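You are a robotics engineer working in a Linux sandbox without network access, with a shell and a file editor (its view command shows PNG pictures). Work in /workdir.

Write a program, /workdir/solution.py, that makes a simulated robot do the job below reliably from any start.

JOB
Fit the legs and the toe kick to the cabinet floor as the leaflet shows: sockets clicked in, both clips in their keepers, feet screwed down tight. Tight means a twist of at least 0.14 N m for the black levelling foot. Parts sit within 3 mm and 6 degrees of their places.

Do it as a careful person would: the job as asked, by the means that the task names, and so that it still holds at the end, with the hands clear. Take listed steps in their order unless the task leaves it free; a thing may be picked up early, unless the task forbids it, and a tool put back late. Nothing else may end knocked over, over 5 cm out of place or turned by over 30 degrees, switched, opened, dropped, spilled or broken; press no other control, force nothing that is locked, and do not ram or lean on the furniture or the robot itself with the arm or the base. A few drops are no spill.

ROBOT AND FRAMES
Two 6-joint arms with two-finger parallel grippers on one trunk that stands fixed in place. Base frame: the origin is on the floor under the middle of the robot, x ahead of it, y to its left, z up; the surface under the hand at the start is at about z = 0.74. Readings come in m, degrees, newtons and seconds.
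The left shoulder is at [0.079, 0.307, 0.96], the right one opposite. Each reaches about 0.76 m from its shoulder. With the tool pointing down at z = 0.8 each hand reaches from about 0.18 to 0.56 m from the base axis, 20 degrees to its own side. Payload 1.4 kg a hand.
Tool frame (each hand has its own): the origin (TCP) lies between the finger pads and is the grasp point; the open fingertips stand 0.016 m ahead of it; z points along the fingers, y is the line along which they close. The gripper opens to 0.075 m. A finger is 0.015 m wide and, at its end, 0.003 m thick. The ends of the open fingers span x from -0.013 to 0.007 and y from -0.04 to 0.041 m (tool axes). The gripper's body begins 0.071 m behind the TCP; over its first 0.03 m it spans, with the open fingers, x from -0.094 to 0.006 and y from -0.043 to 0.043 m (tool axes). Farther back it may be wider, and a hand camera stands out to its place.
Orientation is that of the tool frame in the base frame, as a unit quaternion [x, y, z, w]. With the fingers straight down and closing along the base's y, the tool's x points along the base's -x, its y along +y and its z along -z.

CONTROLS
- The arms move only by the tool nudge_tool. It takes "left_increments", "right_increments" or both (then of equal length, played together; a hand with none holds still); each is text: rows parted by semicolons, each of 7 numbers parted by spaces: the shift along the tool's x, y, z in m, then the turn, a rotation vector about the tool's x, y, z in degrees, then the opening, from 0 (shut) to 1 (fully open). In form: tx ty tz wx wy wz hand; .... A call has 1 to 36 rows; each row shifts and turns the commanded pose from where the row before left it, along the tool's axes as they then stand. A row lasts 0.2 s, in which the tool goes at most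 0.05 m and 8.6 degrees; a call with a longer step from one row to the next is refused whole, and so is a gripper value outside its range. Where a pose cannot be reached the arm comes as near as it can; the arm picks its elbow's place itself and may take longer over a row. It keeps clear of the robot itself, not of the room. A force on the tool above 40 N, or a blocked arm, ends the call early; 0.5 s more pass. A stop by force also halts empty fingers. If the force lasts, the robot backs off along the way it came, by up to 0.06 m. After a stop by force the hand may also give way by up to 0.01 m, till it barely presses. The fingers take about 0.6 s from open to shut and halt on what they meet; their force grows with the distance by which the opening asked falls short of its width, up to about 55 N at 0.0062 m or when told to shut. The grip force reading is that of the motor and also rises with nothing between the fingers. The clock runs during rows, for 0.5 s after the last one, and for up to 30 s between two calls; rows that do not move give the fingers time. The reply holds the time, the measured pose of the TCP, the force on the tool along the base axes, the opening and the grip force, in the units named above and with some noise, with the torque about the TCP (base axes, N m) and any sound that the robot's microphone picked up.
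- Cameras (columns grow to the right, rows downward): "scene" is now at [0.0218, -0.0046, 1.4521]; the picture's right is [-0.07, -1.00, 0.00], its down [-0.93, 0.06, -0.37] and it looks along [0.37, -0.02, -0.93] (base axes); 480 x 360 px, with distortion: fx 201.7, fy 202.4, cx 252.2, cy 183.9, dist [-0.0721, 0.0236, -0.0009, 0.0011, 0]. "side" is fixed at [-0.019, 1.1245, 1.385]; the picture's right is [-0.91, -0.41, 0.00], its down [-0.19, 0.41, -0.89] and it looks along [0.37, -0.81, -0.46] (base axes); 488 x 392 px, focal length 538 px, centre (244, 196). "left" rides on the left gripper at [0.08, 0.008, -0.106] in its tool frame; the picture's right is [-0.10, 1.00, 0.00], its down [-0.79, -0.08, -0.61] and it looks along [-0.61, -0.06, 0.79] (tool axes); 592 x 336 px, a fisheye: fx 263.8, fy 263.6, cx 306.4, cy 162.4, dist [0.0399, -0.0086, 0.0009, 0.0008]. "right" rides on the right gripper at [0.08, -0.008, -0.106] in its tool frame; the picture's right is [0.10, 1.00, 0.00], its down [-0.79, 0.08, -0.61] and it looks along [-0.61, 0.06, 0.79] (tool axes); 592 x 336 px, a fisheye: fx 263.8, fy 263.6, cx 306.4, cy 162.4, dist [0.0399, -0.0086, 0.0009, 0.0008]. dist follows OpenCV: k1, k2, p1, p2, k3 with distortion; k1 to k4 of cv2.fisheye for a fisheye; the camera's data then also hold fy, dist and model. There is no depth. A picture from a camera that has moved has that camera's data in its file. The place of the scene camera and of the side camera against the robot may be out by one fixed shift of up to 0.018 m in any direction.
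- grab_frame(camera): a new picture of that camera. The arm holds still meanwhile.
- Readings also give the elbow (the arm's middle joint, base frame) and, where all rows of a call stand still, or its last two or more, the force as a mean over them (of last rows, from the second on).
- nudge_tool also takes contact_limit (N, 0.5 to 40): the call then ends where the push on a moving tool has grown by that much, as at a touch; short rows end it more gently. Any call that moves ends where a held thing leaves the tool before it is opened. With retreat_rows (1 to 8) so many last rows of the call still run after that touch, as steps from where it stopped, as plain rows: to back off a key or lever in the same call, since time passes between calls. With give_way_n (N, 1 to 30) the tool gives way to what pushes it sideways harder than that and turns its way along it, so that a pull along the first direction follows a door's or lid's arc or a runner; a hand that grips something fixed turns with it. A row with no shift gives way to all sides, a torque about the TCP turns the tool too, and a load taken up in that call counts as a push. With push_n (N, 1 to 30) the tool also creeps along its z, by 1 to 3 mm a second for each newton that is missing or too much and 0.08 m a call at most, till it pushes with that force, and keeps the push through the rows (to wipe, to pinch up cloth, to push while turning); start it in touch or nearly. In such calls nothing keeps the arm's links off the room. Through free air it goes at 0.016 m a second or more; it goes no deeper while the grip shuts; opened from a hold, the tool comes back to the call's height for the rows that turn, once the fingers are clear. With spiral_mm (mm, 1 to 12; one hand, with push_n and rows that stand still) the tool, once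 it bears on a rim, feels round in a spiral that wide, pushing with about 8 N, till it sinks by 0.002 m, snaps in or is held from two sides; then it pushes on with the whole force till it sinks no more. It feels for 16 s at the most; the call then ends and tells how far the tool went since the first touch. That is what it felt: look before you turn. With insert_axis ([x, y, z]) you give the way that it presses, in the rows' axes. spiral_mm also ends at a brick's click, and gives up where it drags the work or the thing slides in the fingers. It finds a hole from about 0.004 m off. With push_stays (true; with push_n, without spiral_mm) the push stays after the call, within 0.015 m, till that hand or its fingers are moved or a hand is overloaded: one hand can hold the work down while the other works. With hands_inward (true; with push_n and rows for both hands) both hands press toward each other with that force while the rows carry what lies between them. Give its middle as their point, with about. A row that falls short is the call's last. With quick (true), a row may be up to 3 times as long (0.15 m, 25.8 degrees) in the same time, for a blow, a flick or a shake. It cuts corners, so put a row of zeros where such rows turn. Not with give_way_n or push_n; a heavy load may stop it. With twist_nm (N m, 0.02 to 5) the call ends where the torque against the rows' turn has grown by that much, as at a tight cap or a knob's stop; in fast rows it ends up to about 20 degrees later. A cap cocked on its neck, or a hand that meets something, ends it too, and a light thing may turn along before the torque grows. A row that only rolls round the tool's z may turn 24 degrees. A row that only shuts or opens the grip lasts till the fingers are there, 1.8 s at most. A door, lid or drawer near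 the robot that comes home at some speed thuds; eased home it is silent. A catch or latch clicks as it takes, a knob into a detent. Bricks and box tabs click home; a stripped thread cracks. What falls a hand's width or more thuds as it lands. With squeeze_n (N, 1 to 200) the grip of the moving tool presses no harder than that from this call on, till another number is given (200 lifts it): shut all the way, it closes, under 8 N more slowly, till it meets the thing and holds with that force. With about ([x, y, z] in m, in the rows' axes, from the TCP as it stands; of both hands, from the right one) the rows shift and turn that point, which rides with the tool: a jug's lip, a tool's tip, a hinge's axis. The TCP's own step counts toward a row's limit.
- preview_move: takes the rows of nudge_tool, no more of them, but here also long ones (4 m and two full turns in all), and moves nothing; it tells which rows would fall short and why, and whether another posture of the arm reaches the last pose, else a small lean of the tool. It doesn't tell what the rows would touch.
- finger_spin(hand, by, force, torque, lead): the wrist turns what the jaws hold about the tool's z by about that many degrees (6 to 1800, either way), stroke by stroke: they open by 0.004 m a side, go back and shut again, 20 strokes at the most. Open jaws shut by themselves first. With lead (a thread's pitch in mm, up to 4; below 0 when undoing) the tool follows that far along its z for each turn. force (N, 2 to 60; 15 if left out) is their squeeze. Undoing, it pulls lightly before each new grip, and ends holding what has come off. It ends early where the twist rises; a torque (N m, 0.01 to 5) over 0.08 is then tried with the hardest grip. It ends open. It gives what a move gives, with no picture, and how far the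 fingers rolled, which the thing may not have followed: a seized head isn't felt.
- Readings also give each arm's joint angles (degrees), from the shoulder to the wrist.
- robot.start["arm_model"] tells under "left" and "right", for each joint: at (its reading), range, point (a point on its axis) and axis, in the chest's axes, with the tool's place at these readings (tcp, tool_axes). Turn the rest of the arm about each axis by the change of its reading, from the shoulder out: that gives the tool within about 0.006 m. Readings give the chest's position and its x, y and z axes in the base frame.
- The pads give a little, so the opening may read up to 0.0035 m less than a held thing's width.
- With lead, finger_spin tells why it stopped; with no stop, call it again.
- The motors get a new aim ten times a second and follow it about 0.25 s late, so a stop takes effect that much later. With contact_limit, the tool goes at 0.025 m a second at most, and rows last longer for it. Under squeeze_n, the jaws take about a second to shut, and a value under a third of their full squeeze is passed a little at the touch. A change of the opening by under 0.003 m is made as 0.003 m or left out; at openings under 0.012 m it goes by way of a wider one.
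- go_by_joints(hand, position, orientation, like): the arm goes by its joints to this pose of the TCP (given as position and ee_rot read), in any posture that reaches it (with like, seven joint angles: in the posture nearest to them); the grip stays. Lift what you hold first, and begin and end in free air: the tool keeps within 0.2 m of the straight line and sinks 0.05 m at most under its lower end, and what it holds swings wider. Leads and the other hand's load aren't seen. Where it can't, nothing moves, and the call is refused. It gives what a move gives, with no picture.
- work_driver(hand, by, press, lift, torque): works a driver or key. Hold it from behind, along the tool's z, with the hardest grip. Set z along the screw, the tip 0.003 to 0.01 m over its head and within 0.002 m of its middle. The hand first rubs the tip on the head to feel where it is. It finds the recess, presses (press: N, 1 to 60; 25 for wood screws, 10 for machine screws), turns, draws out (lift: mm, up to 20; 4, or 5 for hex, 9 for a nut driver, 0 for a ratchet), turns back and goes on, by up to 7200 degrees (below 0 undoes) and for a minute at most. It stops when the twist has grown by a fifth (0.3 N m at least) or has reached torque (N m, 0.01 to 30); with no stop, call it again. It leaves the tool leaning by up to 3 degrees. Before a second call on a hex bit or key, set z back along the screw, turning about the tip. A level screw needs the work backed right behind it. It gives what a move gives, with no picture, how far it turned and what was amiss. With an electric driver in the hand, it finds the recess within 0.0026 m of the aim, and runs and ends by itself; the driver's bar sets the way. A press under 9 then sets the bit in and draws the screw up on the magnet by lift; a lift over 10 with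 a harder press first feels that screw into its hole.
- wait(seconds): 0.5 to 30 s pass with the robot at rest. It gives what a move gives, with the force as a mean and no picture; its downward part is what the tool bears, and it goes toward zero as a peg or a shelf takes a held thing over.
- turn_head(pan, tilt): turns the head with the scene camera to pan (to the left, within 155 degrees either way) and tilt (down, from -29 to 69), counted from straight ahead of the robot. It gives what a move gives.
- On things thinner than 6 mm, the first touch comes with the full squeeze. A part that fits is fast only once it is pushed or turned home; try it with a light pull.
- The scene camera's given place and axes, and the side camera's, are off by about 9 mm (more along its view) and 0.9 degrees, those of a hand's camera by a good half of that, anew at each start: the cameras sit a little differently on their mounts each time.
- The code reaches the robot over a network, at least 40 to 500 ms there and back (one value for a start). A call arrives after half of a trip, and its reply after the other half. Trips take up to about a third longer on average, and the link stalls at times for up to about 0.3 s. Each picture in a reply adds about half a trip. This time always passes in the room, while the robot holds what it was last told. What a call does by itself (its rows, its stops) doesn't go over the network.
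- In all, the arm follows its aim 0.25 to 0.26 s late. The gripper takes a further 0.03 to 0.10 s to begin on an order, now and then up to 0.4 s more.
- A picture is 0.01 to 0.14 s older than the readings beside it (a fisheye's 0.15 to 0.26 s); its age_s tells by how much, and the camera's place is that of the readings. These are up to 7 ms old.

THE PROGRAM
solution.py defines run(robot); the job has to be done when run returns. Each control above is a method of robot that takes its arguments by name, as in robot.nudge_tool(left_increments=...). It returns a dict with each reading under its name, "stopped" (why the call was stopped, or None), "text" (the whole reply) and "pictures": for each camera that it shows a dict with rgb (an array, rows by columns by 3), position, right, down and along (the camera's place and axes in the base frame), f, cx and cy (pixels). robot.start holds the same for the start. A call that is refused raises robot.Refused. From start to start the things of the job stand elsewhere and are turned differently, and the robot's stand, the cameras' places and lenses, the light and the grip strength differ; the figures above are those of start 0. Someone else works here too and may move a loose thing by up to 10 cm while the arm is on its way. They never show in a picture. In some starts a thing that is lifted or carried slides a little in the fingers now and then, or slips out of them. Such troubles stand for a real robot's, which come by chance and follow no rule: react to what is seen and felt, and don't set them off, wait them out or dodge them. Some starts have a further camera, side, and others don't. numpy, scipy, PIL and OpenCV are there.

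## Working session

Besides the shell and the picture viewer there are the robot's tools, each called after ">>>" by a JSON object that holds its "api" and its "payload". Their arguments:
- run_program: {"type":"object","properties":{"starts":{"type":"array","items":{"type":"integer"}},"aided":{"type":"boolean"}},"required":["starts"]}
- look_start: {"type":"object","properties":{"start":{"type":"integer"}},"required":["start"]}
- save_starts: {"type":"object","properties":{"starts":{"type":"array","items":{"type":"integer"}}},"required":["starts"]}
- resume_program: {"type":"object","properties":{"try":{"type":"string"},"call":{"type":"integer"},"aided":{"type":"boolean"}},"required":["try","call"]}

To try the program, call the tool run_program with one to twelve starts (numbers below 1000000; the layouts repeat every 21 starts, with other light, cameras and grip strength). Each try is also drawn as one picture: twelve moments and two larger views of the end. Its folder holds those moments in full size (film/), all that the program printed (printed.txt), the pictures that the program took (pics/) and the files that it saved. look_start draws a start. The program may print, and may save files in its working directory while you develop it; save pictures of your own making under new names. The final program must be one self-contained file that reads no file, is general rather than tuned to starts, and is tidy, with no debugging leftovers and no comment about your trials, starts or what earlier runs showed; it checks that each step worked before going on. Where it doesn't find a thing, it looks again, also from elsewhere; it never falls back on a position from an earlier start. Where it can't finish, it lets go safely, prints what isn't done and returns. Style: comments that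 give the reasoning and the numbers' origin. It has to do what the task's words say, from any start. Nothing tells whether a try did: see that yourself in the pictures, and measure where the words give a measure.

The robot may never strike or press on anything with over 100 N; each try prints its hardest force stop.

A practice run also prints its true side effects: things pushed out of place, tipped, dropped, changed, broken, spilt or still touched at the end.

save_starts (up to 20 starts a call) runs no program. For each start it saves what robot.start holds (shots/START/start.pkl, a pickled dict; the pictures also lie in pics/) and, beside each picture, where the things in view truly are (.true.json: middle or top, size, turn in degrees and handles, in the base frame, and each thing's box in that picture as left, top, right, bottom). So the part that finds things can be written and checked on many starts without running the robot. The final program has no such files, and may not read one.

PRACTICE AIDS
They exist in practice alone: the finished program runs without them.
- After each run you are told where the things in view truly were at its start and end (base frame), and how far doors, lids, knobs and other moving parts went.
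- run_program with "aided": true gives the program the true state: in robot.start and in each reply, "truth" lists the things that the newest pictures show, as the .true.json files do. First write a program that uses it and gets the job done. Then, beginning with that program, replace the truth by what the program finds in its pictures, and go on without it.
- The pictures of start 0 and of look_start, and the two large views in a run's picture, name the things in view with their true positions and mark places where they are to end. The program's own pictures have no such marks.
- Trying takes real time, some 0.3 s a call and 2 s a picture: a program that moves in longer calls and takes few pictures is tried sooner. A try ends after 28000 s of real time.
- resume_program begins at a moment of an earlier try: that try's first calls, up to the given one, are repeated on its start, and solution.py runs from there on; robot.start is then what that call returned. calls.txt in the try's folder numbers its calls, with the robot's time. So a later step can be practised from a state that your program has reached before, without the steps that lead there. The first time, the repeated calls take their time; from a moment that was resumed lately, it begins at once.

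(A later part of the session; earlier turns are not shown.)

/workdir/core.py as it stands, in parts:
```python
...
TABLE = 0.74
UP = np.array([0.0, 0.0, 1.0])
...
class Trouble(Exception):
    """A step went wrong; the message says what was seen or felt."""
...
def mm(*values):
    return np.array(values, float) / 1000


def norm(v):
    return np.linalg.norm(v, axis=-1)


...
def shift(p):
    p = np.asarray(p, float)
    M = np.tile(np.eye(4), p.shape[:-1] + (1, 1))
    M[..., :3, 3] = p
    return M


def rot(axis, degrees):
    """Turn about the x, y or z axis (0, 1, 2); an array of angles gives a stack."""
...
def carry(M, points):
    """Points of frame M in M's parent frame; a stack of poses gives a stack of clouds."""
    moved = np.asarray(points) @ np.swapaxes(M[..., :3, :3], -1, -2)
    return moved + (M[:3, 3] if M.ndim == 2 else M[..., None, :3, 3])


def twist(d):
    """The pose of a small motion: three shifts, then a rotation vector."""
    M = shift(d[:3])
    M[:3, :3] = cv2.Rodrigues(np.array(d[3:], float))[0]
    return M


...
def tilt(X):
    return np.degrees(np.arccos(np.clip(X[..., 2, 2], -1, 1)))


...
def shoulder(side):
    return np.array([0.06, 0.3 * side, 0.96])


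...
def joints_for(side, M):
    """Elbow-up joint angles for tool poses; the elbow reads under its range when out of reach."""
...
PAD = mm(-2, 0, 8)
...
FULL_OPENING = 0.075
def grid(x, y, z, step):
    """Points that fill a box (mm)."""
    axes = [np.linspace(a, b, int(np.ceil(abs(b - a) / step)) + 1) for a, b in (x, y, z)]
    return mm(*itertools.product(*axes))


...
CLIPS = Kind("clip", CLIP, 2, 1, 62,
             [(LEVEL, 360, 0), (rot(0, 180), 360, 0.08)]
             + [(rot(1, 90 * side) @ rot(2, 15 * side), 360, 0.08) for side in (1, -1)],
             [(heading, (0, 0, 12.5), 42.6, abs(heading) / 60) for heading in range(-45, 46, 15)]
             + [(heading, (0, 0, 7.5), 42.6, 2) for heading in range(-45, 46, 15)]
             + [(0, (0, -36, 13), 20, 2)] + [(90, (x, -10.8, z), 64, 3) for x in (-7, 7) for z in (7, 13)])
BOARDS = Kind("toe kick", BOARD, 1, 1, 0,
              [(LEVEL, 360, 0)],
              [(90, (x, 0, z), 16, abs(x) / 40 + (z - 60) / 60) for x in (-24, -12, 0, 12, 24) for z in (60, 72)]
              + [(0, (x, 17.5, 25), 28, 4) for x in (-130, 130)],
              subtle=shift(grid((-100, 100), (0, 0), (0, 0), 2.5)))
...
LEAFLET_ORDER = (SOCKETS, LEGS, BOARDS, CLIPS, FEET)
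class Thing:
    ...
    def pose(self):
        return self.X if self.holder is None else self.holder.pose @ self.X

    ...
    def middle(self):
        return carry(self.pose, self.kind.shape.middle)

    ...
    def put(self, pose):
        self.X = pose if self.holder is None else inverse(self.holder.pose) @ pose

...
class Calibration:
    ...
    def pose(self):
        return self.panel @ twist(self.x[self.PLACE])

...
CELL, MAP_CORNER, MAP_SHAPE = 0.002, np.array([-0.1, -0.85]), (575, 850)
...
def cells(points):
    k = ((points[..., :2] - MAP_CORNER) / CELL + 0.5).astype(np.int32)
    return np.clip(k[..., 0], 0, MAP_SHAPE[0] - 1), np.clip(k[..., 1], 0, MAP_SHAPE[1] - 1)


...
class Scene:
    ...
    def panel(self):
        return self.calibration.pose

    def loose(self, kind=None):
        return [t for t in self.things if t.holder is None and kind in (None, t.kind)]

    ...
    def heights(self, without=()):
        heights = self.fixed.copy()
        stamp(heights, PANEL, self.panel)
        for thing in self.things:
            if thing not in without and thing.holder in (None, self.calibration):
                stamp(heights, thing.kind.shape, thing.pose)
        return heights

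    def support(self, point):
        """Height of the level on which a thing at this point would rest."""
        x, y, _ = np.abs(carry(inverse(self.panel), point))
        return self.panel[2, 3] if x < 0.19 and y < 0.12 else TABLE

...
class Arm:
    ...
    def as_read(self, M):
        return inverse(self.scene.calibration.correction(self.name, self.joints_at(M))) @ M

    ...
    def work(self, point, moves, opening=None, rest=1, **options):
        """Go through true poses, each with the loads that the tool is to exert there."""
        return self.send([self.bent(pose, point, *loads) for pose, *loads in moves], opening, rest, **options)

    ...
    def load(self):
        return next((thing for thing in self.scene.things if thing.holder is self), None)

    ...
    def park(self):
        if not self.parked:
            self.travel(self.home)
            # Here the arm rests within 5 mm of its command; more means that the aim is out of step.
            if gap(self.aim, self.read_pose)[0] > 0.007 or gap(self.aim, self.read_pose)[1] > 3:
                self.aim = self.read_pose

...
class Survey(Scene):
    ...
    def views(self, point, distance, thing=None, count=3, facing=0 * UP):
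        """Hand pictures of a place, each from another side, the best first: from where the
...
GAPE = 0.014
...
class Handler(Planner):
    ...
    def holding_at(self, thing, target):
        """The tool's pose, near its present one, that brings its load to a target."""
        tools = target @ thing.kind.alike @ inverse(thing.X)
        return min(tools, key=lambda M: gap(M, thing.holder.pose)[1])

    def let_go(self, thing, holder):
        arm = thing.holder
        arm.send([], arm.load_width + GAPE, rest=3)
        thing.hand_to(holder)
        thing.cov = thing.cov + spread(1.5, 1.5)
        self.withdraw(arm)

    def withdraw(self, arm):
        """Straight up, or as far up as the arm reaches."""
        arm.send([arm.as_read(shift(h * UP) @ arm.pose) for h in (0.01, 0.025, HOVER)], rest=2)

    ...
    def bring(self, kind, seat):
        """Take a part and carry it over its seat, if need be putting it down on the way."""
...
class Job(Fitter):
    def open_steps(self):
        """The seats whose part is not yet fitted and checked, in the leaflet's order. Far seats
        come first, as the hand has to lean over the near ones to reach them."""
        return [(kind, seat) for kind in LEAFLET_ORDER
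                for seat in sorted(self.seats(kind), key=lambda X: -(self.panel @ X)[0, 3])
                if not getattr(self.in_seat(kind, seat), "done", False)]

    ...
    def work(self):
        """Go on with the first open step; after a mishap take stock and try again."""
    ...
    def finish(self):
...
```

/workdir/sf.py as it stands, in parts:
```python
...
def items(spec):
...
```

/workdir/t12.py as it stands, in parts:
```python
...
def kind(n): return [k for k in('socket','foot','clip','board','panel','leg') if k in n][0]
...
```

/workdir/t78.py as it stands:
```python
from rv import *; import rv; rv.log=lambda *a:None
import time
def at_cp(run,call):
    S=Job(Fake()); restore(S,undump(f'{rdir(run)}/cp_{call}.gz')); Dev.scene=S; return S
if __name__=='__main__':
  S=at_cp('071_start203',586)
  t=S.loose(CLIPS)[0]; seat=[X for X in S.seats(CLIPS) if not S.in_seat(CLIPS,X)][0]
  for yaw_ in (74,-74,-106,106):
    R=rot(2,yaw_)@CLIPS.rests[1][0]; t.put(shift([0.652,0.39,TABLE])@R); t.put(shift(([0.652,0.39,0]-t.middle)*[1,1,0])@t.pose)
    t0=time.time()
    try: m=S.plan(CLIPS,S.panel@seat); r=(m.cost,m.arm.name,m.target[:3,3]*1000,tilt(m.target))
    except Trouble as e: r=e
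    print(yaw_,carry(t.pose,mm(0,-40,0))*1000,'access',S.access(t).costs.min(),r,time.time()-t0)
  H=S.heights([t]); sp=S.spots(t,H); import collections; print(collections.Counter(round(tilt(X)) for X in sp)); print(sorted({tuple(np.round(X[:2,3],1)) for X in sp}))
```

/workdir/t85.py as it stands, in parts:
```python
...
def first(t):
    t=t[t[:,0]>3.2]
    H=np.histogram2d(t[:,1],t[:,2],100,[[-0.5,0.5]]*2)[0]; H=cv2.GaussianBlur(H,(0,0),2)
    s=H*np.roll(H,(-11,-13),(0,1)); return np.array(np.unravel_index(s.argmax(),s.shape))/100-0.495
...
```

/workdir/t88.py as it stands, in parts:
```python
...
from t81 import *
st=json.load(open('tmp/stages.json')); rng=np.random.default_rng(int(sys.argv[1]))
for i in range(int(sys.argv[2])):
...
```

View /workdir/tmp/a.png

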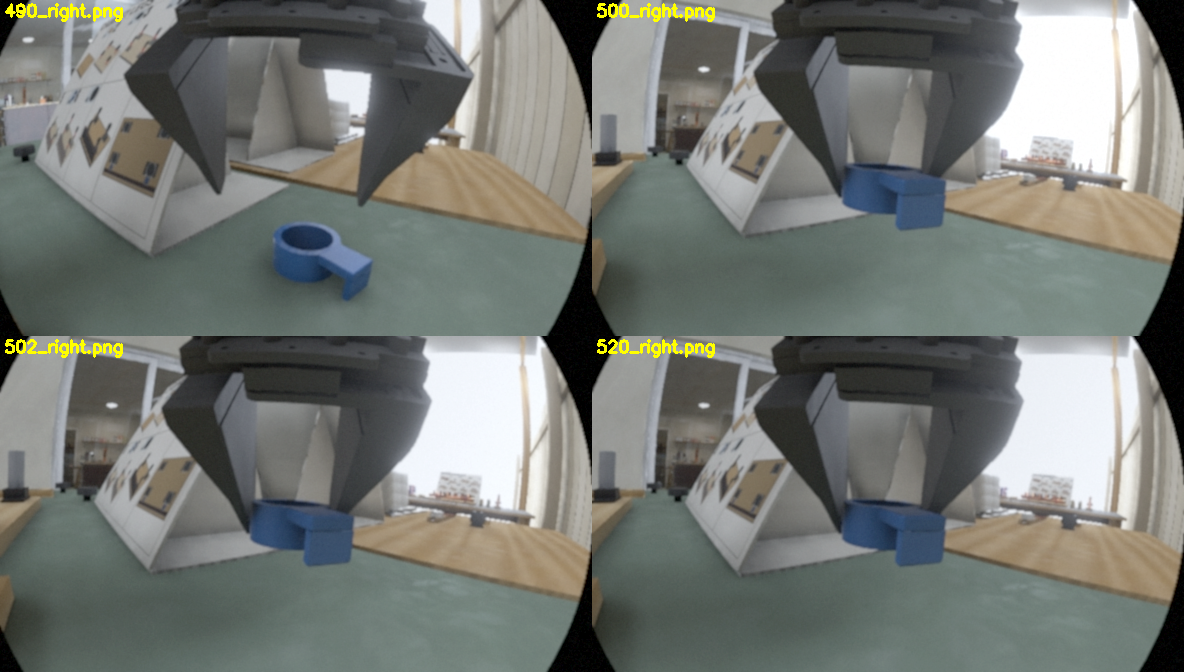

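View /workdir/runs/078_start228/film.png

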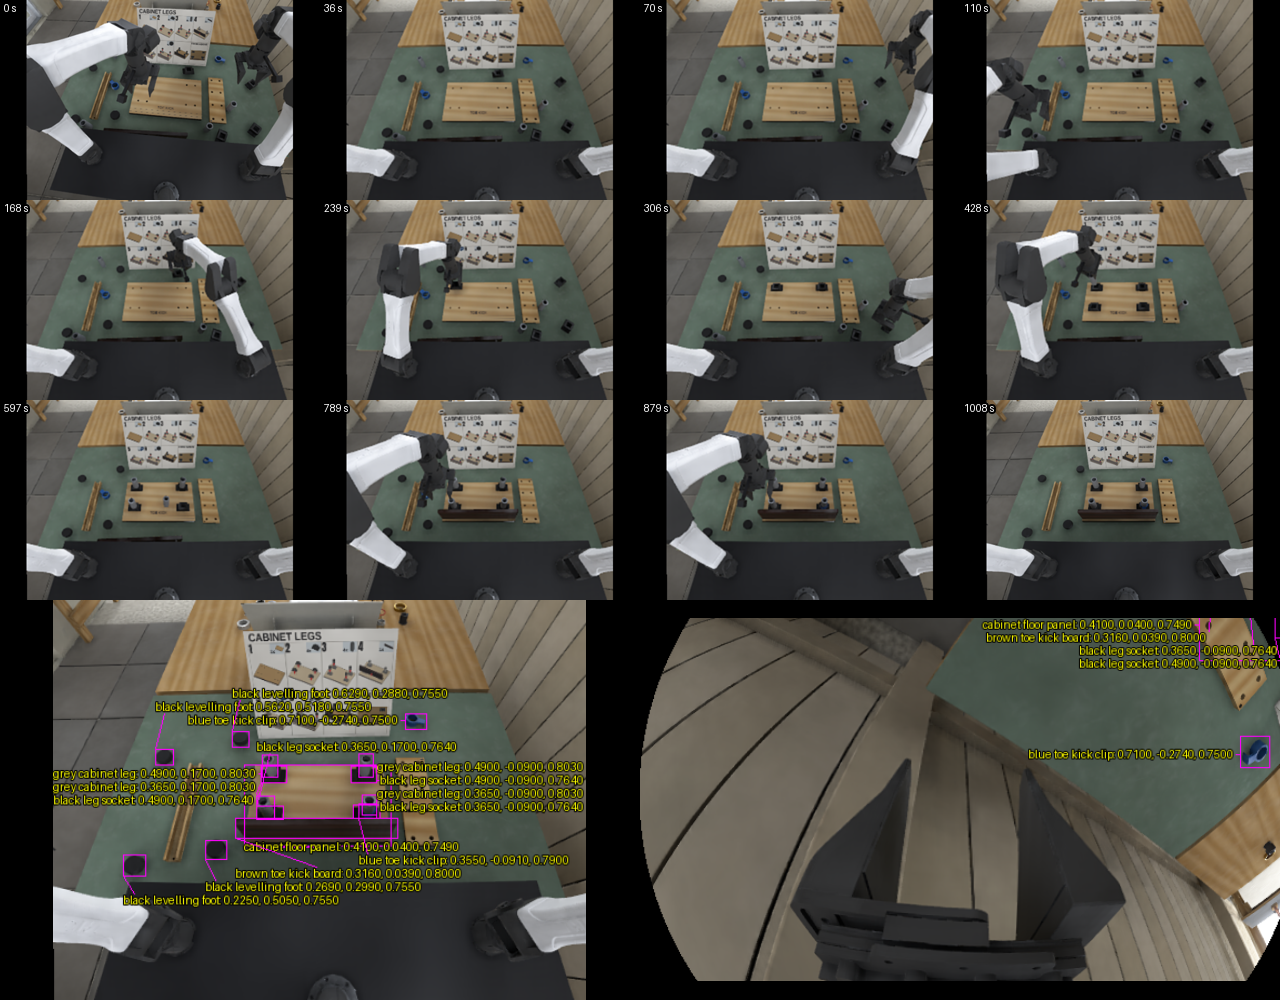

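```bash
cd /workdir && cat > paper.py <<'E'
# the whole job on paper, with other calibrations and a moved part: where does the planner get stuck?
from t78 import *
import json,pickle,collections,traceback,sys,core
st=json.load(open('tmp/stages.json'))
class Stuck(BaseException): pass
def setpose(a,M): a.aim=a.read_pose=a.as_read(M); a.joints=joints_for(a.side,a.read_pose)
def one(seed,verbose=False,hook=None):
    rng=np.random.default_rng(seed); L=str(seed%21); run,first=st[L]; S=at_cp(run,first['socket']); C=S.calibration; ev=[]
    S.things=[t for t in S.things]; S.intent=None
    for n,a in S.arms.items():
        C.x[C.FIXED[n]]=rng.normal(size=6)*[0.3,0.4,0.4,2.5,2.5,2.5]; C.x[C.PASSING[n]]=0; C.x[C.BASE[n]][:3]=rng.normal(size=3)*[0.008,0.002,0.002]
        a.mishaps=[]; setpose(a,a.home)
        def send(aims,opening=None,rest=0,a=a,**k):
            a.opening=a.opening if opening is None else min(opening,FULL_OPENING); a.width=a.opening or (a.load_width if a.load else 0)
            if len(aims): a.aim=a.read_pose=aims[-1]; a.joints=joints_for(a.side,a.aim)
            return dict(short=False,stopped=None,text='')
        a.send=send; a.settle=lambda goal,*x,a=a,**k:setpose(a,goal); a.call=lambda *x,**k:None
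        a.opening=a.width=FULL_OPENING
    d=rng.normal(size=2)*0.0015; S.fixed=np.where(S.fixed>0.85,S.fixed,np.roll(S.fixed,np.round(d/CELL).astype(int),(0,1)))
    for t in S.loose(): t.put(shift([*rng.normal(size=2)*0.001,0])@t.pose)
    def shove():
        t=rng.choice([t for t in S.loose() if t.kind is not BOARDS]); H=S.heights([t])
        for _ in range(30):
            a,r=rng.uniform(0,7),rng.uniform(0.04,0.1); X=shift([r*np.cos(a),r*np.sin(a),0])@t.pose; X=shift([*X[:2,3],TABLE])@rot(2,t.heading)@t.kind.rests[0][0]
            P=carry(X,t.kind.points); P=np.vstack([P+s for s in grid((-8,8),(-8,8),(0,0),8)])
            if (H[cells(P)]<TABLE+0.002).all() and S.mat[cells(P)].all() and min(norm(P[0]-shoulder(s)) for s in(1,-1))<0.74: t.put(X); ev.append('shove %s %s'%(t.kind.name,np.round(t.middle[:2]*1000))); return
    class V: number=0
    S.picture=lambda n:V; S.see_panel=lambda v:True; S.watch=lambda *a:True; S.lower=lambda t,m:setpose(t.holder,shift((S.support(t.middle)-carry(t.pose,t.kind.points)[:,2].min())*UP)@t.holder.pose)
    def review(v,w=None):
        for t in S.loose():
            t.seen_in=0
            if tilt(t.pose)<12: t.put(shift([*t.pose[:2,3],S.support(t.middle)])@rot(2,t.heading)@t.kind.rests[0][0])
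    S.review=review; S.look_round=lambda:[a.park() for a in S.arms.values()]; S.inspect=lambda:None; S.inspect_panel=lambda:[0 for _ in S.views(S.panel[:3,3],0.19,count=2)]
    def close_on(m):
        miss=np.r_[rng.normal(size=3)*0.001,np.radians(rng.normal(size=3)*0.8)]; setpose(m.arm,m.pick@twist(miss)); m.arm.opening=0; m.arm.width=m.width; return miss
    S.close_on=close_on
    def draw(dr):
        setpose(dr.arm,dr.track[-1]); dr.arm.send([],dr.width+GAPE*(dr.width>0)); S.withdraw(dr.arm); dr.thing.put(shift(dr.way)@dr.thing.pose); [0 for _ in S.views(dr.thing.middle,0.12,count=1)]; ev.append('drag')
    S.draw_nearer=draw
    og=S.grasp
    def grasp(m,*a):
        og(m,*a)
        if rng.random()<0.12: raise Trouble('injected after grasp')
    S.grasp=grasp
    def enter(t,seat,*a):
        if rng.random()<0.08:
            t.X=shift(PAD)@rot(1,rng.normal()*10)@shift(mm(rng.normal()*3,0,rng.normal()*3)-PAD)@t.X; raise Trouble('injected slide')
        g=S.holding_at(t,S.panel@seat); setpose(t.holder,g); t.put(S.panel@seat); return g
    def fit(kind):
        def f(seat):
            t=S.bring(kind,seat); enter(t,seat); S.let_go(t,C); t.X=seat
            if kind is BOARDS:
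                for end in carry(S.panel,mm((-150,-85,30),(150,-85,30))): next(S.views(end,0.1,count=2,facing=S.panel[:3,1]))
        return f
    S.fit_socket,S.fit_leg,S.fit_board,S.fit_clip,S.fit_foot=map(fit,LEAFLET_ORDER)
    S.check=lambda t,*a:next(S.views(t.middle,0.09,t)) if t.kind is CLIPS else None
    def stroke(sw,h): setpose(sw.arm,sw.pose(sw.headings[rng.integers(len(sw.headings))],0)); return True,0,0
    S.stroke=stroke; S.measure=lambda *a:True; S.foot_height=lambda *a:0
    for a in S.arms.values(): a.work=lambda p,moves,*x,a=a,**k:(setpose(a,moves[-1][0]),dict(short=False))[1]
    on=S.note
    def note(t):
        tb=traceback.extract_tb(t.__traceback__); ev.append('%s: %s'%(t,' '.join(f.name for f in tb[1:]) if 'injected' not in str(t) else '') if isinstance(t,Trouble) else 'CRASH '+''.join(traceback.format_exception(t)[-3:]))
        if verbose: print(ev[-1])
        if hook: hook(S,t)
        out=sys.stdout; sys.stdout=None
        try: on(t)
        finally: sys.stdout=out
    S.note=note
    if rng.random()<0.7: shove()
    S.work(); left=len(S.open_steps())
    if not left: S.finish()
    return L,left,ev,S
if __name__=='__main__':
    for seed in (range(*map(int,sys.argv[1].split(':'))) if ':' in sys.argv[1] else map(int,sys.argv[1].split(','))):
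        t0=time.time(); L,left,ev,S=one(seed); c=collections.Counter(e for e in ev if 'injected' not in e and e!='drag')
        print(seed,'L',L,'FAIL %d'%left if left else 'ok','%.0fs'%(time.time()-t0),dict(c),flush=True)
E
OMP_NUM_THREADS=1 timeout 300 python3 paper.py 0:3
```

```text
Traceback (most recent call last):
  File "core.py", line 2769, in attempt
    action(*arguments)
    ~~~~~~^^^^^^^^^^^^
  File "core.py", line 2715, in prepare
    self.gather()
    ~~~~~~~~~~~^^
  File "hooks.py", line 61, in <lambda>
    old=getattr(cls,name); setattr(cls,name,lambda *a,**k:g(old,*a,**k))
                                                          ~^^^^^^^^^^^^
  File "hooks.py", line 142, in _
    def _(old,S):
    
  File "hooks.py", line 146, in surveyed
    def surveyed(S):
    
  File "hooks.py", line 44, in dump
    with gzip.open(name,'wb',1) as f: _pickle.dump(o,f)
                                      ~~~~~~~~~~~~^^^^^
AttributeError: Can't get local object 'one.<locals>.send'

During handling of the above exception, another exception occurred:

Traceback (most recent call last):
  File "/workdir/paper.py", line 75, in <module>
    t0=time.time(); L,left,ev,S=one(seed); c=collections.Counter(e for e in ev if 'injected' not in e and e!='drag')
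                                ~~~^^^^^^
  File "/workdir/paper.py", line 70, in one
    S.work(); left=len(S.open_steps())
    ~~~~~~^^
  File "core.py", line 2785, in work
    setbacks, fewest, in_order = 0, np.inf, self.attempt(self.prepare)
                                            ~~~~~~~~~~~~^^^^^^^^^^^^^^
  File "core.py", line 2772, in attempt
    self.note(trouble)
    ~~~~~~~~~^^^^^^^^^
  File "/workdir/paper.py", line 66, in note
    try: on(t)
         ~~^^^
  File "hooks.py", line 61, in <lambda>
    old=getattr(cls,name); setattr(cls,name,lambda *a,**k:g(old,*a,**k))
                                                          ~^^^^^^^^^^^^
  File "hooks.py", line 134, in _
    def _(old,S,trouble):
    
  File "hooks.py", line 98, in checkpoint
    def checkpoint(S,name=''):
        ^^^^^^^^^^^^^^^^^^^^^^
  File "hooks.py", line 44, in dump
    with gzip.open(name,'wb',1) as f: _pickle.dump(o,f)
                                      ~~~~~~~~~~~~^^^^^
AttributeError: Can't get local object 'one.<locals>.send'
```

```bash
cd /workdir && ls && ls src && wc -l src/* && cat paper.py
```

```text
__pycache__
b1.py
b2.py
b3.py
b4.py
b5.py
build.py
c1.py
c2.py
c3.py
cam.py
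core.py
cp_0.gz
d1.py
d2.py
dev.py
drops.py
e1.py
e2.py
e3.py
e4.py
e5.py
e6.py
e7.py
e8.py
e9.py
ed.py
ed1.py
ed10.py
ed11.py
ed12.py
ed13.py
ed14.py
ed15.py
ed16.py
ed17.py
ed18.py
ed19.py
ed2.py
ed20.py
ed21.py
ed22.py
ed23.py
ed24.py
ed25.py
ed26.py
ed27.py
ed28.py
ed29.py
ed3.py
ed30.py
ed31.py
ed32.py
ed33.py
ed33b.py
ed4.py
ed5.py
ed6.py
ed7.py
ed8.py
ed9.py
fs.py
g.sh
hooks.py
kin.py
lg.sh
lint.py
mont.py
mv.py
mv2.py
paper.py
pics
pm.py
rect.py
rs.py
rs2.py
runs
rv.py
sf.py
shapefit.py
shapes.py
sheet.py
shots
solution.py
src
src_031
src_038
src_040
src_047
src_048b
src_053
src_067
src_070
src_072
src_076
src_v1
st.py
start0
survey.gz
t1.py
t10.py
t11.py
t12.py
t13.py
t14.py
t2.py
t20.py
t21.py
t22.py
t23.py
t24.py
t25.py
t3.py
t30.py
t31.py
t32.py
t33.py
t34.py
t35.py
t36.py
t37.py
t38.py
t39.py
t4.py
t40.py
t41.py
t42.py
t43.py
t44.py
t45.py
t46.py
t47.py
t48.py
t49.py
t5.py
t50.py
t51.py
t52.py
t53.py
t54.py
t55.py
t56.py
t57.py
t58.py
t6.py
t60.py
t61.py
t62.py
t63.py
t64.py
t65.py
t66.py
t67.py
t68.py
t69.py
t7.py
t70.py
t71.py
t72.py
t73.py
t74.py
t75.py
t76.py
t77.py
t78.py
t79.py
t8.py
t80.py
t81.py
t82.py
t83.py
t84.py
t85.py
t86.py
t87.py
t88.py
t89.py
t9.py
tmp
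tp.py
u1.py
u2.py
u3.py
u4.py
up.py
ut.py
vis.py
z.py
zc.py
p1_geometry.py
p2_shapes.py
p3_vision.py
p4_kinds.py
p5_world.py
p6_arm.py
p7_survey.py
p8_plan.py
p9_job.py
   196 src/p1_geometry.py
   194 src/p2_shapes.py
   345 src/p3_vision.py
   161 src/p4_kinds.py
   571 src/p5_world.py
   249 src/p6_arm.py
   109 src/p7_survey.py
   301 src/p8_plan.py
   697 src/p9_job.py
  2823 total
# the whole job on paper, with other calibrations and a moved part: where does the planner get stuck?
from t78 import *
import json,pickle,collections,traceback,sys,core
st=json.load(open('tmp/stages.json'))
class Stuck(BaseException): pass
def setpose(a,M): a.aim=a.read_pose=a.as_read(M); a.joints=joints_for(a.side,a.read_pose)
def one(seed,verbose=False,hook=None):
    rng=np.random.default_rng(seed); L=str(seed%21); run,first=st[L]; S=at_cp(run,first['socket']); C=S.calibration; ev=[]
    S.things=[t for t in S.things]; S.intent=None
    for n,a in S.arms.items():
        C.x[C.FIXED[n]]=rng.normal(size=6)*[0.3,0.4,0.4,2.5,2.5,2.5]; C.x[C.PASSING[n]]=0; C.x[C.BASE[n]][:3]=rng.normal(size=3)*[0.008,0.002,0.002]
        a.mishaps=[]; setpose(a,a.home)
        def send(aims,opening=None,rest=0,a=a,**k):
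            a.opening=a.opening if opening is None else min(opening,FULL_OPENING); a.width=a.opening or (a.load_width if a.load else 0)
            if len(aims): a.aim=a.read_pose=aims[-1]; a.joints=joints_for(a.side,a.aim)
            return dict(short=False,stopped=None,text='')
        a.send=send; a.settle=lambda goal,*x,a=a,**k:setpose(a,goal); a.call=lambda *x,**k:None
        a.opening=a.width=FULL_OPENING
    d=rng.normal(size=2)*0.0015; S.fixed=np.where(S.fixed>0.85,S.fixed,np.roll(S.fixed,np.round(d/CELL).astype(int),(0,1)))
    for t in S.loose(): t.put(shift([*rng.normal(size=2)*0.001,0])@t.pose)
    def shove():
        t=rng.choice([t for t in S.loose() if t.kind is not BOARDS]); H=S.heights([t])
        for _ in range(30):
            a,r=rng.uniform(0,7),rng.uniform(0.04,0.1); X=shift([r*np.cos(a),r*np.sin(a),0])@t.pose; X=shift([*X[:2,3],TABLE])@rot(2,t.heading)@t.kind.rests[0][0]
            P=carry(X,t.kind.points); P=np.vstack([P+s for s in grid((-8,8),(-8,8),(0,0),8)])
            if (H[cells(P)]<TABLE+0.002).all() and S.mat[cells(P)].all() and min(norm(P[0]-shoulder(s)) for s in(1,-1))<0.74: t.put(X); ev.append('shove %s %s'%(t.kind.name,np.round(t.middle[:2]*1000))); return
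    class V: number=0
    S.picture=lambda n:V; S.see_panel=lambda v:True; S.watch=lambda *a:True; S.lower=lambda t,m:setpose(t.holder,shift((S.support(t.middle)-carry(t.pose,t.kind.points)[:,2].min())*UP)@t.holder.pose)
    def review(v,w=None):
        for t in S.loose():
            t.seen_in=0
            if tilt(t.pose)<12: t.put(shift([*t.pose[:2,3],S.support(t.middle)])@rot(2,t.heading)@t.kind.rests[0][0])
    S.review=review; S.look_round=lambda:[a.park() for a in S.arms.values()]; S.inspect=lambda:None; S.inspect_panel=lambda:[0 for _ in S.views(S.panel[:3,3],0.19,count=2)]
    def close_on(m):
        miss=np.r_[rng.normal(size=3)*0.001,np.radians(rng.normal(size=3)*0.8)]; setpose(m.arm,m.pick@twist(miss)); m.arm.opening=0; m.arm.width=m.width; return miss
    S.close_on=close_on
    def draw(dr):
        setpose(dr.arm,dr.track[-1]); dr.arm.send([],dr.width+GAPE*(dr.width>0)); S.withdraw(dr.arm); dr.thing.put(shift(dr.way)@dr.thing.pose); [0 for _ in S.views(dr.thing.middle,0.12,count=1)]; ev.append('drag')
    S.draw_nearer=draw
    og=S.grasp
    def grasp(m,*a):
        og(m,*a)
        if rng.random()<0.12: raise Trouble('injected after grasp')
    S.grasp=grasp
    def enter(t,seat,*a):
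        if rng.random()<0.08:
            t.X=shift(PAD)@rot(1,rng.normal()*10)@shift(mm(rng.normal()*3,0,rng.normal()*3)-PAD)@t.X; raise Trouble('injected slide')
        g=S.holding_at(t,S.panel@seat); setpose(t.holder,g); t.put(S.panel@seat); return g
    def fit(kind):
        def f(seat):
            t=S.bring(kind,seat); enter(t,seat); S.let_go(t,C); t.X=seat
            if kind is BOARDS:
                for end in carry(S.panel,mm((-150,-85,30),(150,-85,30))): next(S.views(end,0.1,count=2,facing=S.panel[:3,1]))
        return f
    S.fit_socket,S.fit_leg,S.fit_board,S.fit_clip,S.fit_foot=map(fit,LEAFLET_ORDER)
    S.check=lambda t,*a:next(S.views(t.middle,0.09,t)) if t.kind is CLIPS else None
    def stroke(sw,h): setpose(sw.arm,sw.pose(sw.headings[rng.integers(len(sw.headings))],0)); return True,0,0
    S.stroke=stroke; S.measure=lambda *a:True; S.foot_height=lambda *a:0
    for a in S.arms.values(): a.work=lambda p,moves,*x,a=a,**k:(setpose(a,moves[-1][0]),dict(short=False))[1]
    on=S.note
    def note(t):
        tb=traceback.extract_tb(t.__traceback__); ev.append('%s: %s'%(t,' '.join(f.name for f in tb[1:]) if 'injected' not in str(t) else '') if isinstance(t,Trouble) else 'CRASH '+''.join(traceback.format_exception(t)[-3:]))
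        if verbose: print(ev[-1])
        if hook: hook(S,t)
        out=sys.stdout; sys.stdout=None
        try: on(t)
        finally: sys.stdout=out
    S.note=note
    if rng.random()<0.7: shove()
    S.work(); left=len(S.open_steps())
    if not left: S.finish()
    return L,left,ev,S
if __name__=='__main__':
    for seed in (range(*map(int,sys.argv[1].split(':'))) if ':' in sys.argv[1] else map(int,sys.argv[1].split(','))):
        t0=time.time(); L,left,ev,S=one(seed); c=collections.Counter(e for e in ev if 'injected' not in e and e!='drag')
        print(seed,'L',L,'FAIL %d'%left if left else 'ok','%.0fs'%(time.time()-t0),dict(c),flush=True)
```

```bash
cd /workdir && cat hooks.py && cat t78.py && cat ed.py && cat build.py
```

```text
# ---- development hooks
import time as _time, pickle as _pickle, json as _json, glob as _glob, os as _os, traceback as _tb
np.set_printoptions(precision=1,suppress=True,linewidth=220)
_LOG=open('log.txt','w',buffering=1); _T0=_time.time(); _ST=int(_os.getcwd().split('start')[-1].split('_')[0])
def log(*a): print('%4.0f'%(_time.time()-_T0),*a,file=_LOG)
def kname(n): return [k for k in('socket','foot','clip','board','panel','leg') if k in n][0].replace('board','toe kick')
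def yaw(X): return np.degrees(np.arctan2(X[1,0],X[0,0]))
def fmt(X): return '%s %s'%(np.round(X[:3,3]*1000,1),np.round(np.degrees(Rotation.from_matrix(X[:3,:3]).as_rotvec()),1))
_CENTRE={'socket':5.5,'leg':39,'foot':15.5}
class Dev:
    t=0; truth=[]; pics=0; calls=0; scene=None; last=None
def truth0():
    T={}
    for f in _glob.glob(f'/workdir/shots/{_ST%21}/pics/*.true.json'):
        for t in _json.load(open(f))['things']: T[(t['name'],tuple(t['centre']))]=t
    return list(T.values())
def versus(t,tr):
    if not tr: return '%s %s t%.0f'%(t.kind.name,np.round(t.middle*1000).astype(int),tilt(t.pose))
    u=min(tr,key=lambda u:norm(u['centre']-t.middle)); per=360/len(t.kind.alike); dy=(yaw(t.pose)-u['yaw']+per/2)%per-per/2
    return '%s%s %s y%.0f t%.0f/%d d%.2f'%(t.kind.name,'' if kname(u['name'])==t.kind.name else '!='+kname(u['name']),np.round((t.middle-u['centre'])*1000).astype(int),dy if per>20 else 0,tilt(t.pose),u['tilt'],t.seen_from)
def panel_versus(S,tr):
    for u in tr:
        if 'panel' in u['name']: return 'panel err %s %.1f'%(np.round((S.panel[:3,3]-u['centre'])*1000-[0,0,9],1),(yaw(S.panel)-u['yaw']+180)%360-180)
def draw(v,bodies,s=2):
    im=cv2.resize((255*(v.rgb[:,:,::-1]/255.)**0.7).astype('uint8'),None,fx=s,fy=s,interpolation=cv2.INTER_CUBIC)
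    for i,(sh,X) in enumerate(bodies):
        if sh in (HOUSING,PLATFORM): continue
        for p in Outline(v,sh,X,bodies[:i]+bodies[i+1:],1).uv: cv2.circle(im,tuple(int(a) for a in np.round((p+.5)*s-.5)),int(s>=4),(0,0,255),-1)
    return np.ascontiguousarray(im[::-1,::-1] if v.fisheye else im)
def state(S):
    import copy
    c=S.calibration
    return dict(cal=dict(c.__dict__),mat=S.mat,fixed=S.fixed,mats=dict(S.mats),start=getattr(S,'panel_start',None),
      things=[(t.kind.name,t.X,t.cov,t.seen_from,None if t.holder is None else 'panel' if t.holder is c else t.holder.name) for t in S.things],done=[t.done for t in S.things],
      arms={n:{k:v for k,v in a.__dict__.items() if k!='scene'} for n,a in S.arms.items()})
def restore(S,d):
    S.calibration.__dict__.update(d['cal']); S.mat,S.fixed,S.mats=d['mat'],d['fixed'],d['mats']; K={k.name:k for k in(*SMALL_KINDS,BOARDS)}; S.things=[]; S.panel_start=d.get('start')
    for n,a in d['arms'].items(): S.arms[n].__dict__.update(a)
    for k,X,cov,sf,h in d['things']:
        t=Thing(K[k],X,cov,sf); t.holder=None if h is None else S.calibration if h=='panel' else S.arms[h]; S.things.append(t)
    for t,x in zip(S.things,d.get('done',[])): t.done=x
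def dump(o,name):
    import gzip
    with gzip.open(name,'wb',1) as f: _pickle.dump(o,f)
def undump(name):
    import gzip
    return _pickle.load(gzip.open(name,'rb'))
class Spy:
    def __init__(s,robot): s.r=robot; s.start=robot.start; s.Refused=robot.Refused; Dev.truth=robot.start.get('truth',[])
    def __getattr__(s,name):
        def f(**k):
            r=getattr(s.r,name)(**k); Dev.calls+=1
            if name=='grab_frame': Dev.pic=r['pictures'][k['camera']]; Dev.truth=r.get('truth',[])
            if name!='grab_frame': Dev.t=r.get('t',0)
            extra=[l for l in r['text'].split('\n') if not l.startswith(('t:','left_','right_','left joints','right joints','chest','head pan','stops so far'))]
            if extra and name!='grab_frame': log('  call',Dev.calls,name,{a:b for a,b in k.items() if 'incr' not in a},' | '.join(extra)[:400])
            return r
        return f
def wrap(cls,name):
    def deco(g):
        old=getattr(cls,name); setattr(cls,name,lambda *a,**k:g(old,*a,**k))
    return deco
@wrap(Scene,'picture')
def _(old,S,name):
    v=old(S,name); Dev.pics+=1; Dev.scene=S
    d=state(S); d['mat']=d['fixed']=None
    dump(dict(pic=Dev.pic,name=name,state=d,truth=Dev.truth),'v%03d.gz'%Dev.pics); log('picture',Dev.pics,name,'call',Dev.calls); return v
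@wrap(Calibration,'learn')
def _(old,c,predict,view,fit):
    X,cov=c.expect(predict,view); old(c,predict,view,fit)
    log('  learn',predict.__name__,'q%.2f s%.2f n%.0f'%(fit.quality,fit.score,fit.support),fmt(inverse(X)@fit.X),'off',c.offsets(view.name) if view.name in SIDES else '',panel_versus(Dev.scene,Dev.truth) if c.panel is not None else '')
@wrap(Scene,'see')
def _(old,S,view,thing,*a,**k):
    X=thing.pose; r=old(S,view,thing,*a,**k); f=Dev.last
    log('  see',r,'q%.2f s%.2f n%.0f c%.2f'%(f.quality,f.score,f.support,f.colours()[0] if f.support else 0),fmt(inverse(X)@thing.pose),versus(thing,Dev.truth)); return r
@wrap(Scene,'add')
def _(old,S,thing):
    old(S,thing)
    if thing.seen_from<0.6 or thing.kind is BOARDS: log('  add',versus(thing,Dev.truth))
_best_fit=best_fit
def best_fit(*a,**k):
    Dev.last=_best_fit(*a,**k); return Dev.last
def guarded(f):
    def run(robot):
        try: f(Spy(robot))
        except (Exception,TooMany): log(_tb.format_exc()); print(_tb.format_exc()[-300:])
    return run
@wrap(Arm,'settle')
def _(old,A,goal,point=PAD,*a,**k):
    n=Dev.calls; r=old(A,goal,point,*a,**k); o=A.off(goal,point); log('  settle',Dev.calls-n,o[:3]*1000,np.degrees(o[3:]),'F%.0f'%norm(A.force)); return r
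def _planned(old,S,*a):
    t0=_time.time(); m=old(S,*a); kind=m.thing.kind
    if isinstance(m,Drag):
        log('plan DRAG',kind.name,np.round(m.thing.middle*1000).astype(int),m.arm.name,'c%.1f w%.0f lean%.0f'%(m.cost,m.width*1000,180-tilt(m.pick)),m.arm.joints_at(m.pick),m.way*1000,'%.1fs'%(_time.time()-t0)); return m
    hp=lambda M:'lean%.0f room%.0f roll%.0f'%(180-tilt(M),joint_room(m.arm.joints_at(M)),m.arm.joints_at(M)[5])
    log('plan',kind.name,np.round(m.thing.middle*1000).astype(int),m.arm.name,'c%.1f g%d w%.1f'%(m.cost,m.index[1],kind.costs[m.index[1]]),hp(m.pick),'->',hp(m.place),np.round(m.target[:3,3]*1000).astype(int),'final' if m.final else 'STAGE','%.1fs'%(_time.time()-t0)); return m
wrap(Planner,'plan')(_planned); wrap(Planner,'plan_aside')(_planned)
def checkpoint(S,name=''):
    dump(state(S),'cp_%d.gz'%Dev.calls); log('CHECKPOINT',name,Dev.calls)
def resumed(robot,run,call,cls=None):
    pics=_pickle.load(open(f'/workdir/shots/{_ST%21}/start.pkl','rb'))['pictures']; robot.start=dict(robot.start,pictures=pics)
    S=(cls or Job)(robot); restore(S,undump(f'/workdir/runs/{run}/cp_{call}.gz')); Dev.scene=S; Dev.calls=call; Dev.resumed=True; return S
def stat(A,goal,thing,tag):
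    o=A.off(goal,thing.X[:3,3]); log(tag,'off',o[:3]*1000,np.degrees(o[3:]),'F',A.force,'w%.1f'%(A.width*1000),'aim-read',(A.aim-A.read_pose)[:3,3]*1000)
def true_in(t,seat):
    P=[u for u in Dev.truth if 'panel' in u['name']]; 
    if not P or not Dev.truth: return 'no truth'
    P=P[0]; u=min(Dev.truth,key=lambda u:norm(u['centre']-t.middle)); S=Dev.scene
    F=shift(np.add(P['centre'],[0,0,.009]))@rot(2,np.clip((yaw(S.panel)-P['yaw']+180)%360-180,-.5,.5)+P['yaw'])@seat
    c={'socket':(0,0,5.5),'leg':(0,0,39),'foot':(0,0,15.5),'clip':(0,-11,10),'toe kick':(0,6.2,42)}[t.kind.name]; per=360/len(t.kind.alike)
    return 'TRUE %s y%.0f t%d'%(carry(inverse(F),u['centre'])*1000-c,(u['yaw']-yaw(F)+per/2)%per-per/2,u['tilt'])
def rel(t,seat):
    S=Dev.scene; X=min(inverse(S.panel@seat)@t.pose@t.kind.alike,key=lambda X:gap(X,LEVEL)[1]); return fmt(X)+' '+true_in(t,seat)
def seat_of(t): return min(Dev.scene.seats(t.kind),key=lambda X:norm(((Dev.scene.panel@X)[:3,3]-t.pose[:3,3])[:2]))
def read_rel(t): return fmt(min(inverse(Dev.scene.panel@seat_of(t))@t.pose@t.kind.alike,key=lambda X:gap(X,LEVEL)[1]))
@wrap(Arm,'work')
def _(old,A,*a,**k):
    r=old(A,*a,**k); log('>>   work',Dev.calls,read_rel(A.load) if A.load else '','F',A.force,'T',np.round(r[A.name+'_ft_torque'],2).tolist(),'w%.1f'%(A.width*1000)); return r
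@wrap(Job,'watch')
def _(old,S,t,v):
    try: return old(S,t,v)
    finally: log('>> watch',Dev.pics,'q%.2f'%Dev.last.quality,rel(t,seat_of(t)))
@wrap(Job,'lower')
def _(old,S,t,most):
    A=t.holder; o=A.send; z=[]
    def send(*a,**k):
        r=o(*a,**k); z.append((round(A.pose[2,3]*1000,1),round(A.force[2],1))); return r
    A.send=send; old(S,t,most); del A.send; log('>> lower',' '.join('%.1f:%.1f'%p for p in z),read_rel(t))
@wrap(Job,'step')
def _(old,S,kind,seat):
    checkpoint(S); log('== STEP',kind.name,np.round((S.panel@seat)[:2,3]*1000),'call',Dev.calls,'t%.0f'%Dev.t,'cpu%.0f'%_time.process_time()); old(S,kind,seat)
    t=S.in_seat(kind,seat); log('== result',kind.name,t and t.done,t and rel(t,seat))
@wrap(Job,'note')
def _(old,S,trouble):
    log('!! TROUBLE',trouble,'call',Dev.calls,'pic',Dev.pics,' '.join(f.name for f in _tb.extract_tb(trouble.__traceback__) if f.name not in('_','<lambda>','_planned'))); old(S,trouble); checkpoint(S)
    if not isinstance(trouble,Trouble): log(_tb.format_exc())
    Dev.troubles=getattr(Dev,'troubles',0)+1
    if Dev.troubles>=MAX_TROUBLES: raise TooMany('too many troubles')
MAX_TROUBLES=7
class TooMany(BaseException): pass
@wrap(Job,'gather')
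def _(old,S):
    if not Dev.resumed: surveyed(S)
    old(S)
Dev.resumed=False
def surveyed(S):
    tr=truth0(); dump(state(S),'survey.gz'); log('== survey',panel_versus(S,tr),len(S.things),[k.name for k in S.missing()],'; '.join(versus(t,tr) for t in S.things))
@wrap(Job,'stroke')
def _(old,S,sweep,h):
    r=old(S,sweep,h); log('>> stroke',sweep.arm.name,sweep.headings[[0,-1]],'lean%.0f'%(180-tilt(sweep.grasp)),r[0],'%.0f h%.1f'%(r[1],r[2]*1000)); return r
@wrap(Job,'measure')
def _(old,S,t,v):
    r=old(S,t,v); log('>> measure',Dev.pics,r,'q%.2f'%Dev.last.quality,rel(t,seat_of(t))); return r
@wrap(Job,'measure_board')
def _(old,S,t):
    old(S,t); log('>> check_board',rel(t,seat_of(t)))
@wrap(Job,'grasp')
def _(old,S,m,*a):
    old(S,m,*a); log('>> grasped',m.thing.kind.name,'w%.1f'%(m.arm.width*1000),'call',Dev.calls)
_run=run
run=guarded(_run)
def go_on(robot,name,call):
    S=resumed(robot,name,call); start=S.panel_start
    def prepare():
        if start is not None: S.panel_start=start
        if any(a.load or not a.opening for a in S.arms.values()): S.recover()
        if not any(t.done for t in S.things): Job.prepare(S)
    S.prepare=prepare; S.work(); S.finish()
for _n in ('draw_panel','push_panel','draw_nearer'):
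    @wrap(Job,_n)
    def _(old,S,a,_n=_n):
        checkpoint(S); log('== ',_n,a*1000 if _n!='draw_nearer' else '','call',Dev.calls); old(S,a); log('== done',_n,fmt(S.panel),panel_versus(S,Dev.truth))
def at_picture(robot,run,n,call):
    pics=_pickle.load(open(f'/workdir/shots/{_ST%21}/start.pkl','rb'))['pictures']; robot.start=dict(robot.start,pictures=pics)
    S=Job(robot); d=undump(f'/workdir/runs/{run}/v%03d.gz'%n)['state']; s=undump(f'/workdir/runs/{run}/survey.gz'); d['mat'],d['fixed']=s['mat'],s['fixed']
    restore(S,d); Dev.scene=S; Dev.calls=call; Dev.resumed=True; return S
from rv import *; import rv; rv.log=lambda *a:None
import time
def at_cp(run,call):
    S=Job(Fake()); restore(S,undump(f'{rdir(run)}/cp_{call}.gz')); Dev.scene=S; return S
if __name__=='__main__':
  S=at_cp('071_start203',586)
  t=S.loose(CLIPS)[0]; seat=[X for X in S.seats(CLIPS) if not S.in_seat(CLIPS,X)][0]
  for yaw_ in (74,-74,-106,106):
    R=rot(2,yaw_)@CLIPS.rests[1][0]; t.put(shift([0.652,0.39,TABLE])@R); t.put(shift(([0.652,0.39,0]-t.middle)*[1,1,0])@t.pose)
    t0=time.time()
    try: m=S.plan(CLIPS,S.panel@seat); r=(m.cost,m.arm.name,m.target[:3,3]*1000,tilt(m.target))
    except Trouble as e: r=e
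    print(yaw_,carry(t.pose,mm(0,-40,0))*1000,'access',S.access(t).costs.min(),r,time.time()-t0)
  H=S.heights([t]); sp=S.spots(t,H); import collections; print(collections.Counter(round(tilt(X)) for X in sp)); print(sorted({tuple(np.round(X[:2,3],1)) for X in sp}))
import glob
def sub(a,b,n=1):
    fs=[f for f in glob.glob('/workdir/src/p*.py') if a in open(f).read()]
    assert len(fs)==1,(fs,a)
    s=open(fs[0]).read(); assert n==0 or s.count(a)==n,(s.count(a),a); open(fs[0],'w').write(s.replace(a,b))
def cut(a,b,new):
    """replace from the start of a up to (not including) b"""
    fs=[f for f in glob.glob('/workdir/src/p*.py') if a in open(f).read()]
    assert len(fs)==1,(fs,a)
    s=open(fs[0]).read(); i=s.index(a); j=len(s) if b is None else s.index(b,i+1); open(fs[0],'w').write(s[:i]+new+s[j:])
import glob,sys
src=''.join(open(f).read() for f in sorted(glob.glob('/workdir/src/p*.py')))
open('/workdir/core.py','w').write(src)
if len(sys.argv)>1:
    open('/workdir/solution.py','w').write(src if sys.argv[1]=='final' else src+'\n\n'+open('/workdir/hooks.py').read()+'\n'+(open(sys.argv[1]).read() if sys.argv[1]!='dev' else ''))
```

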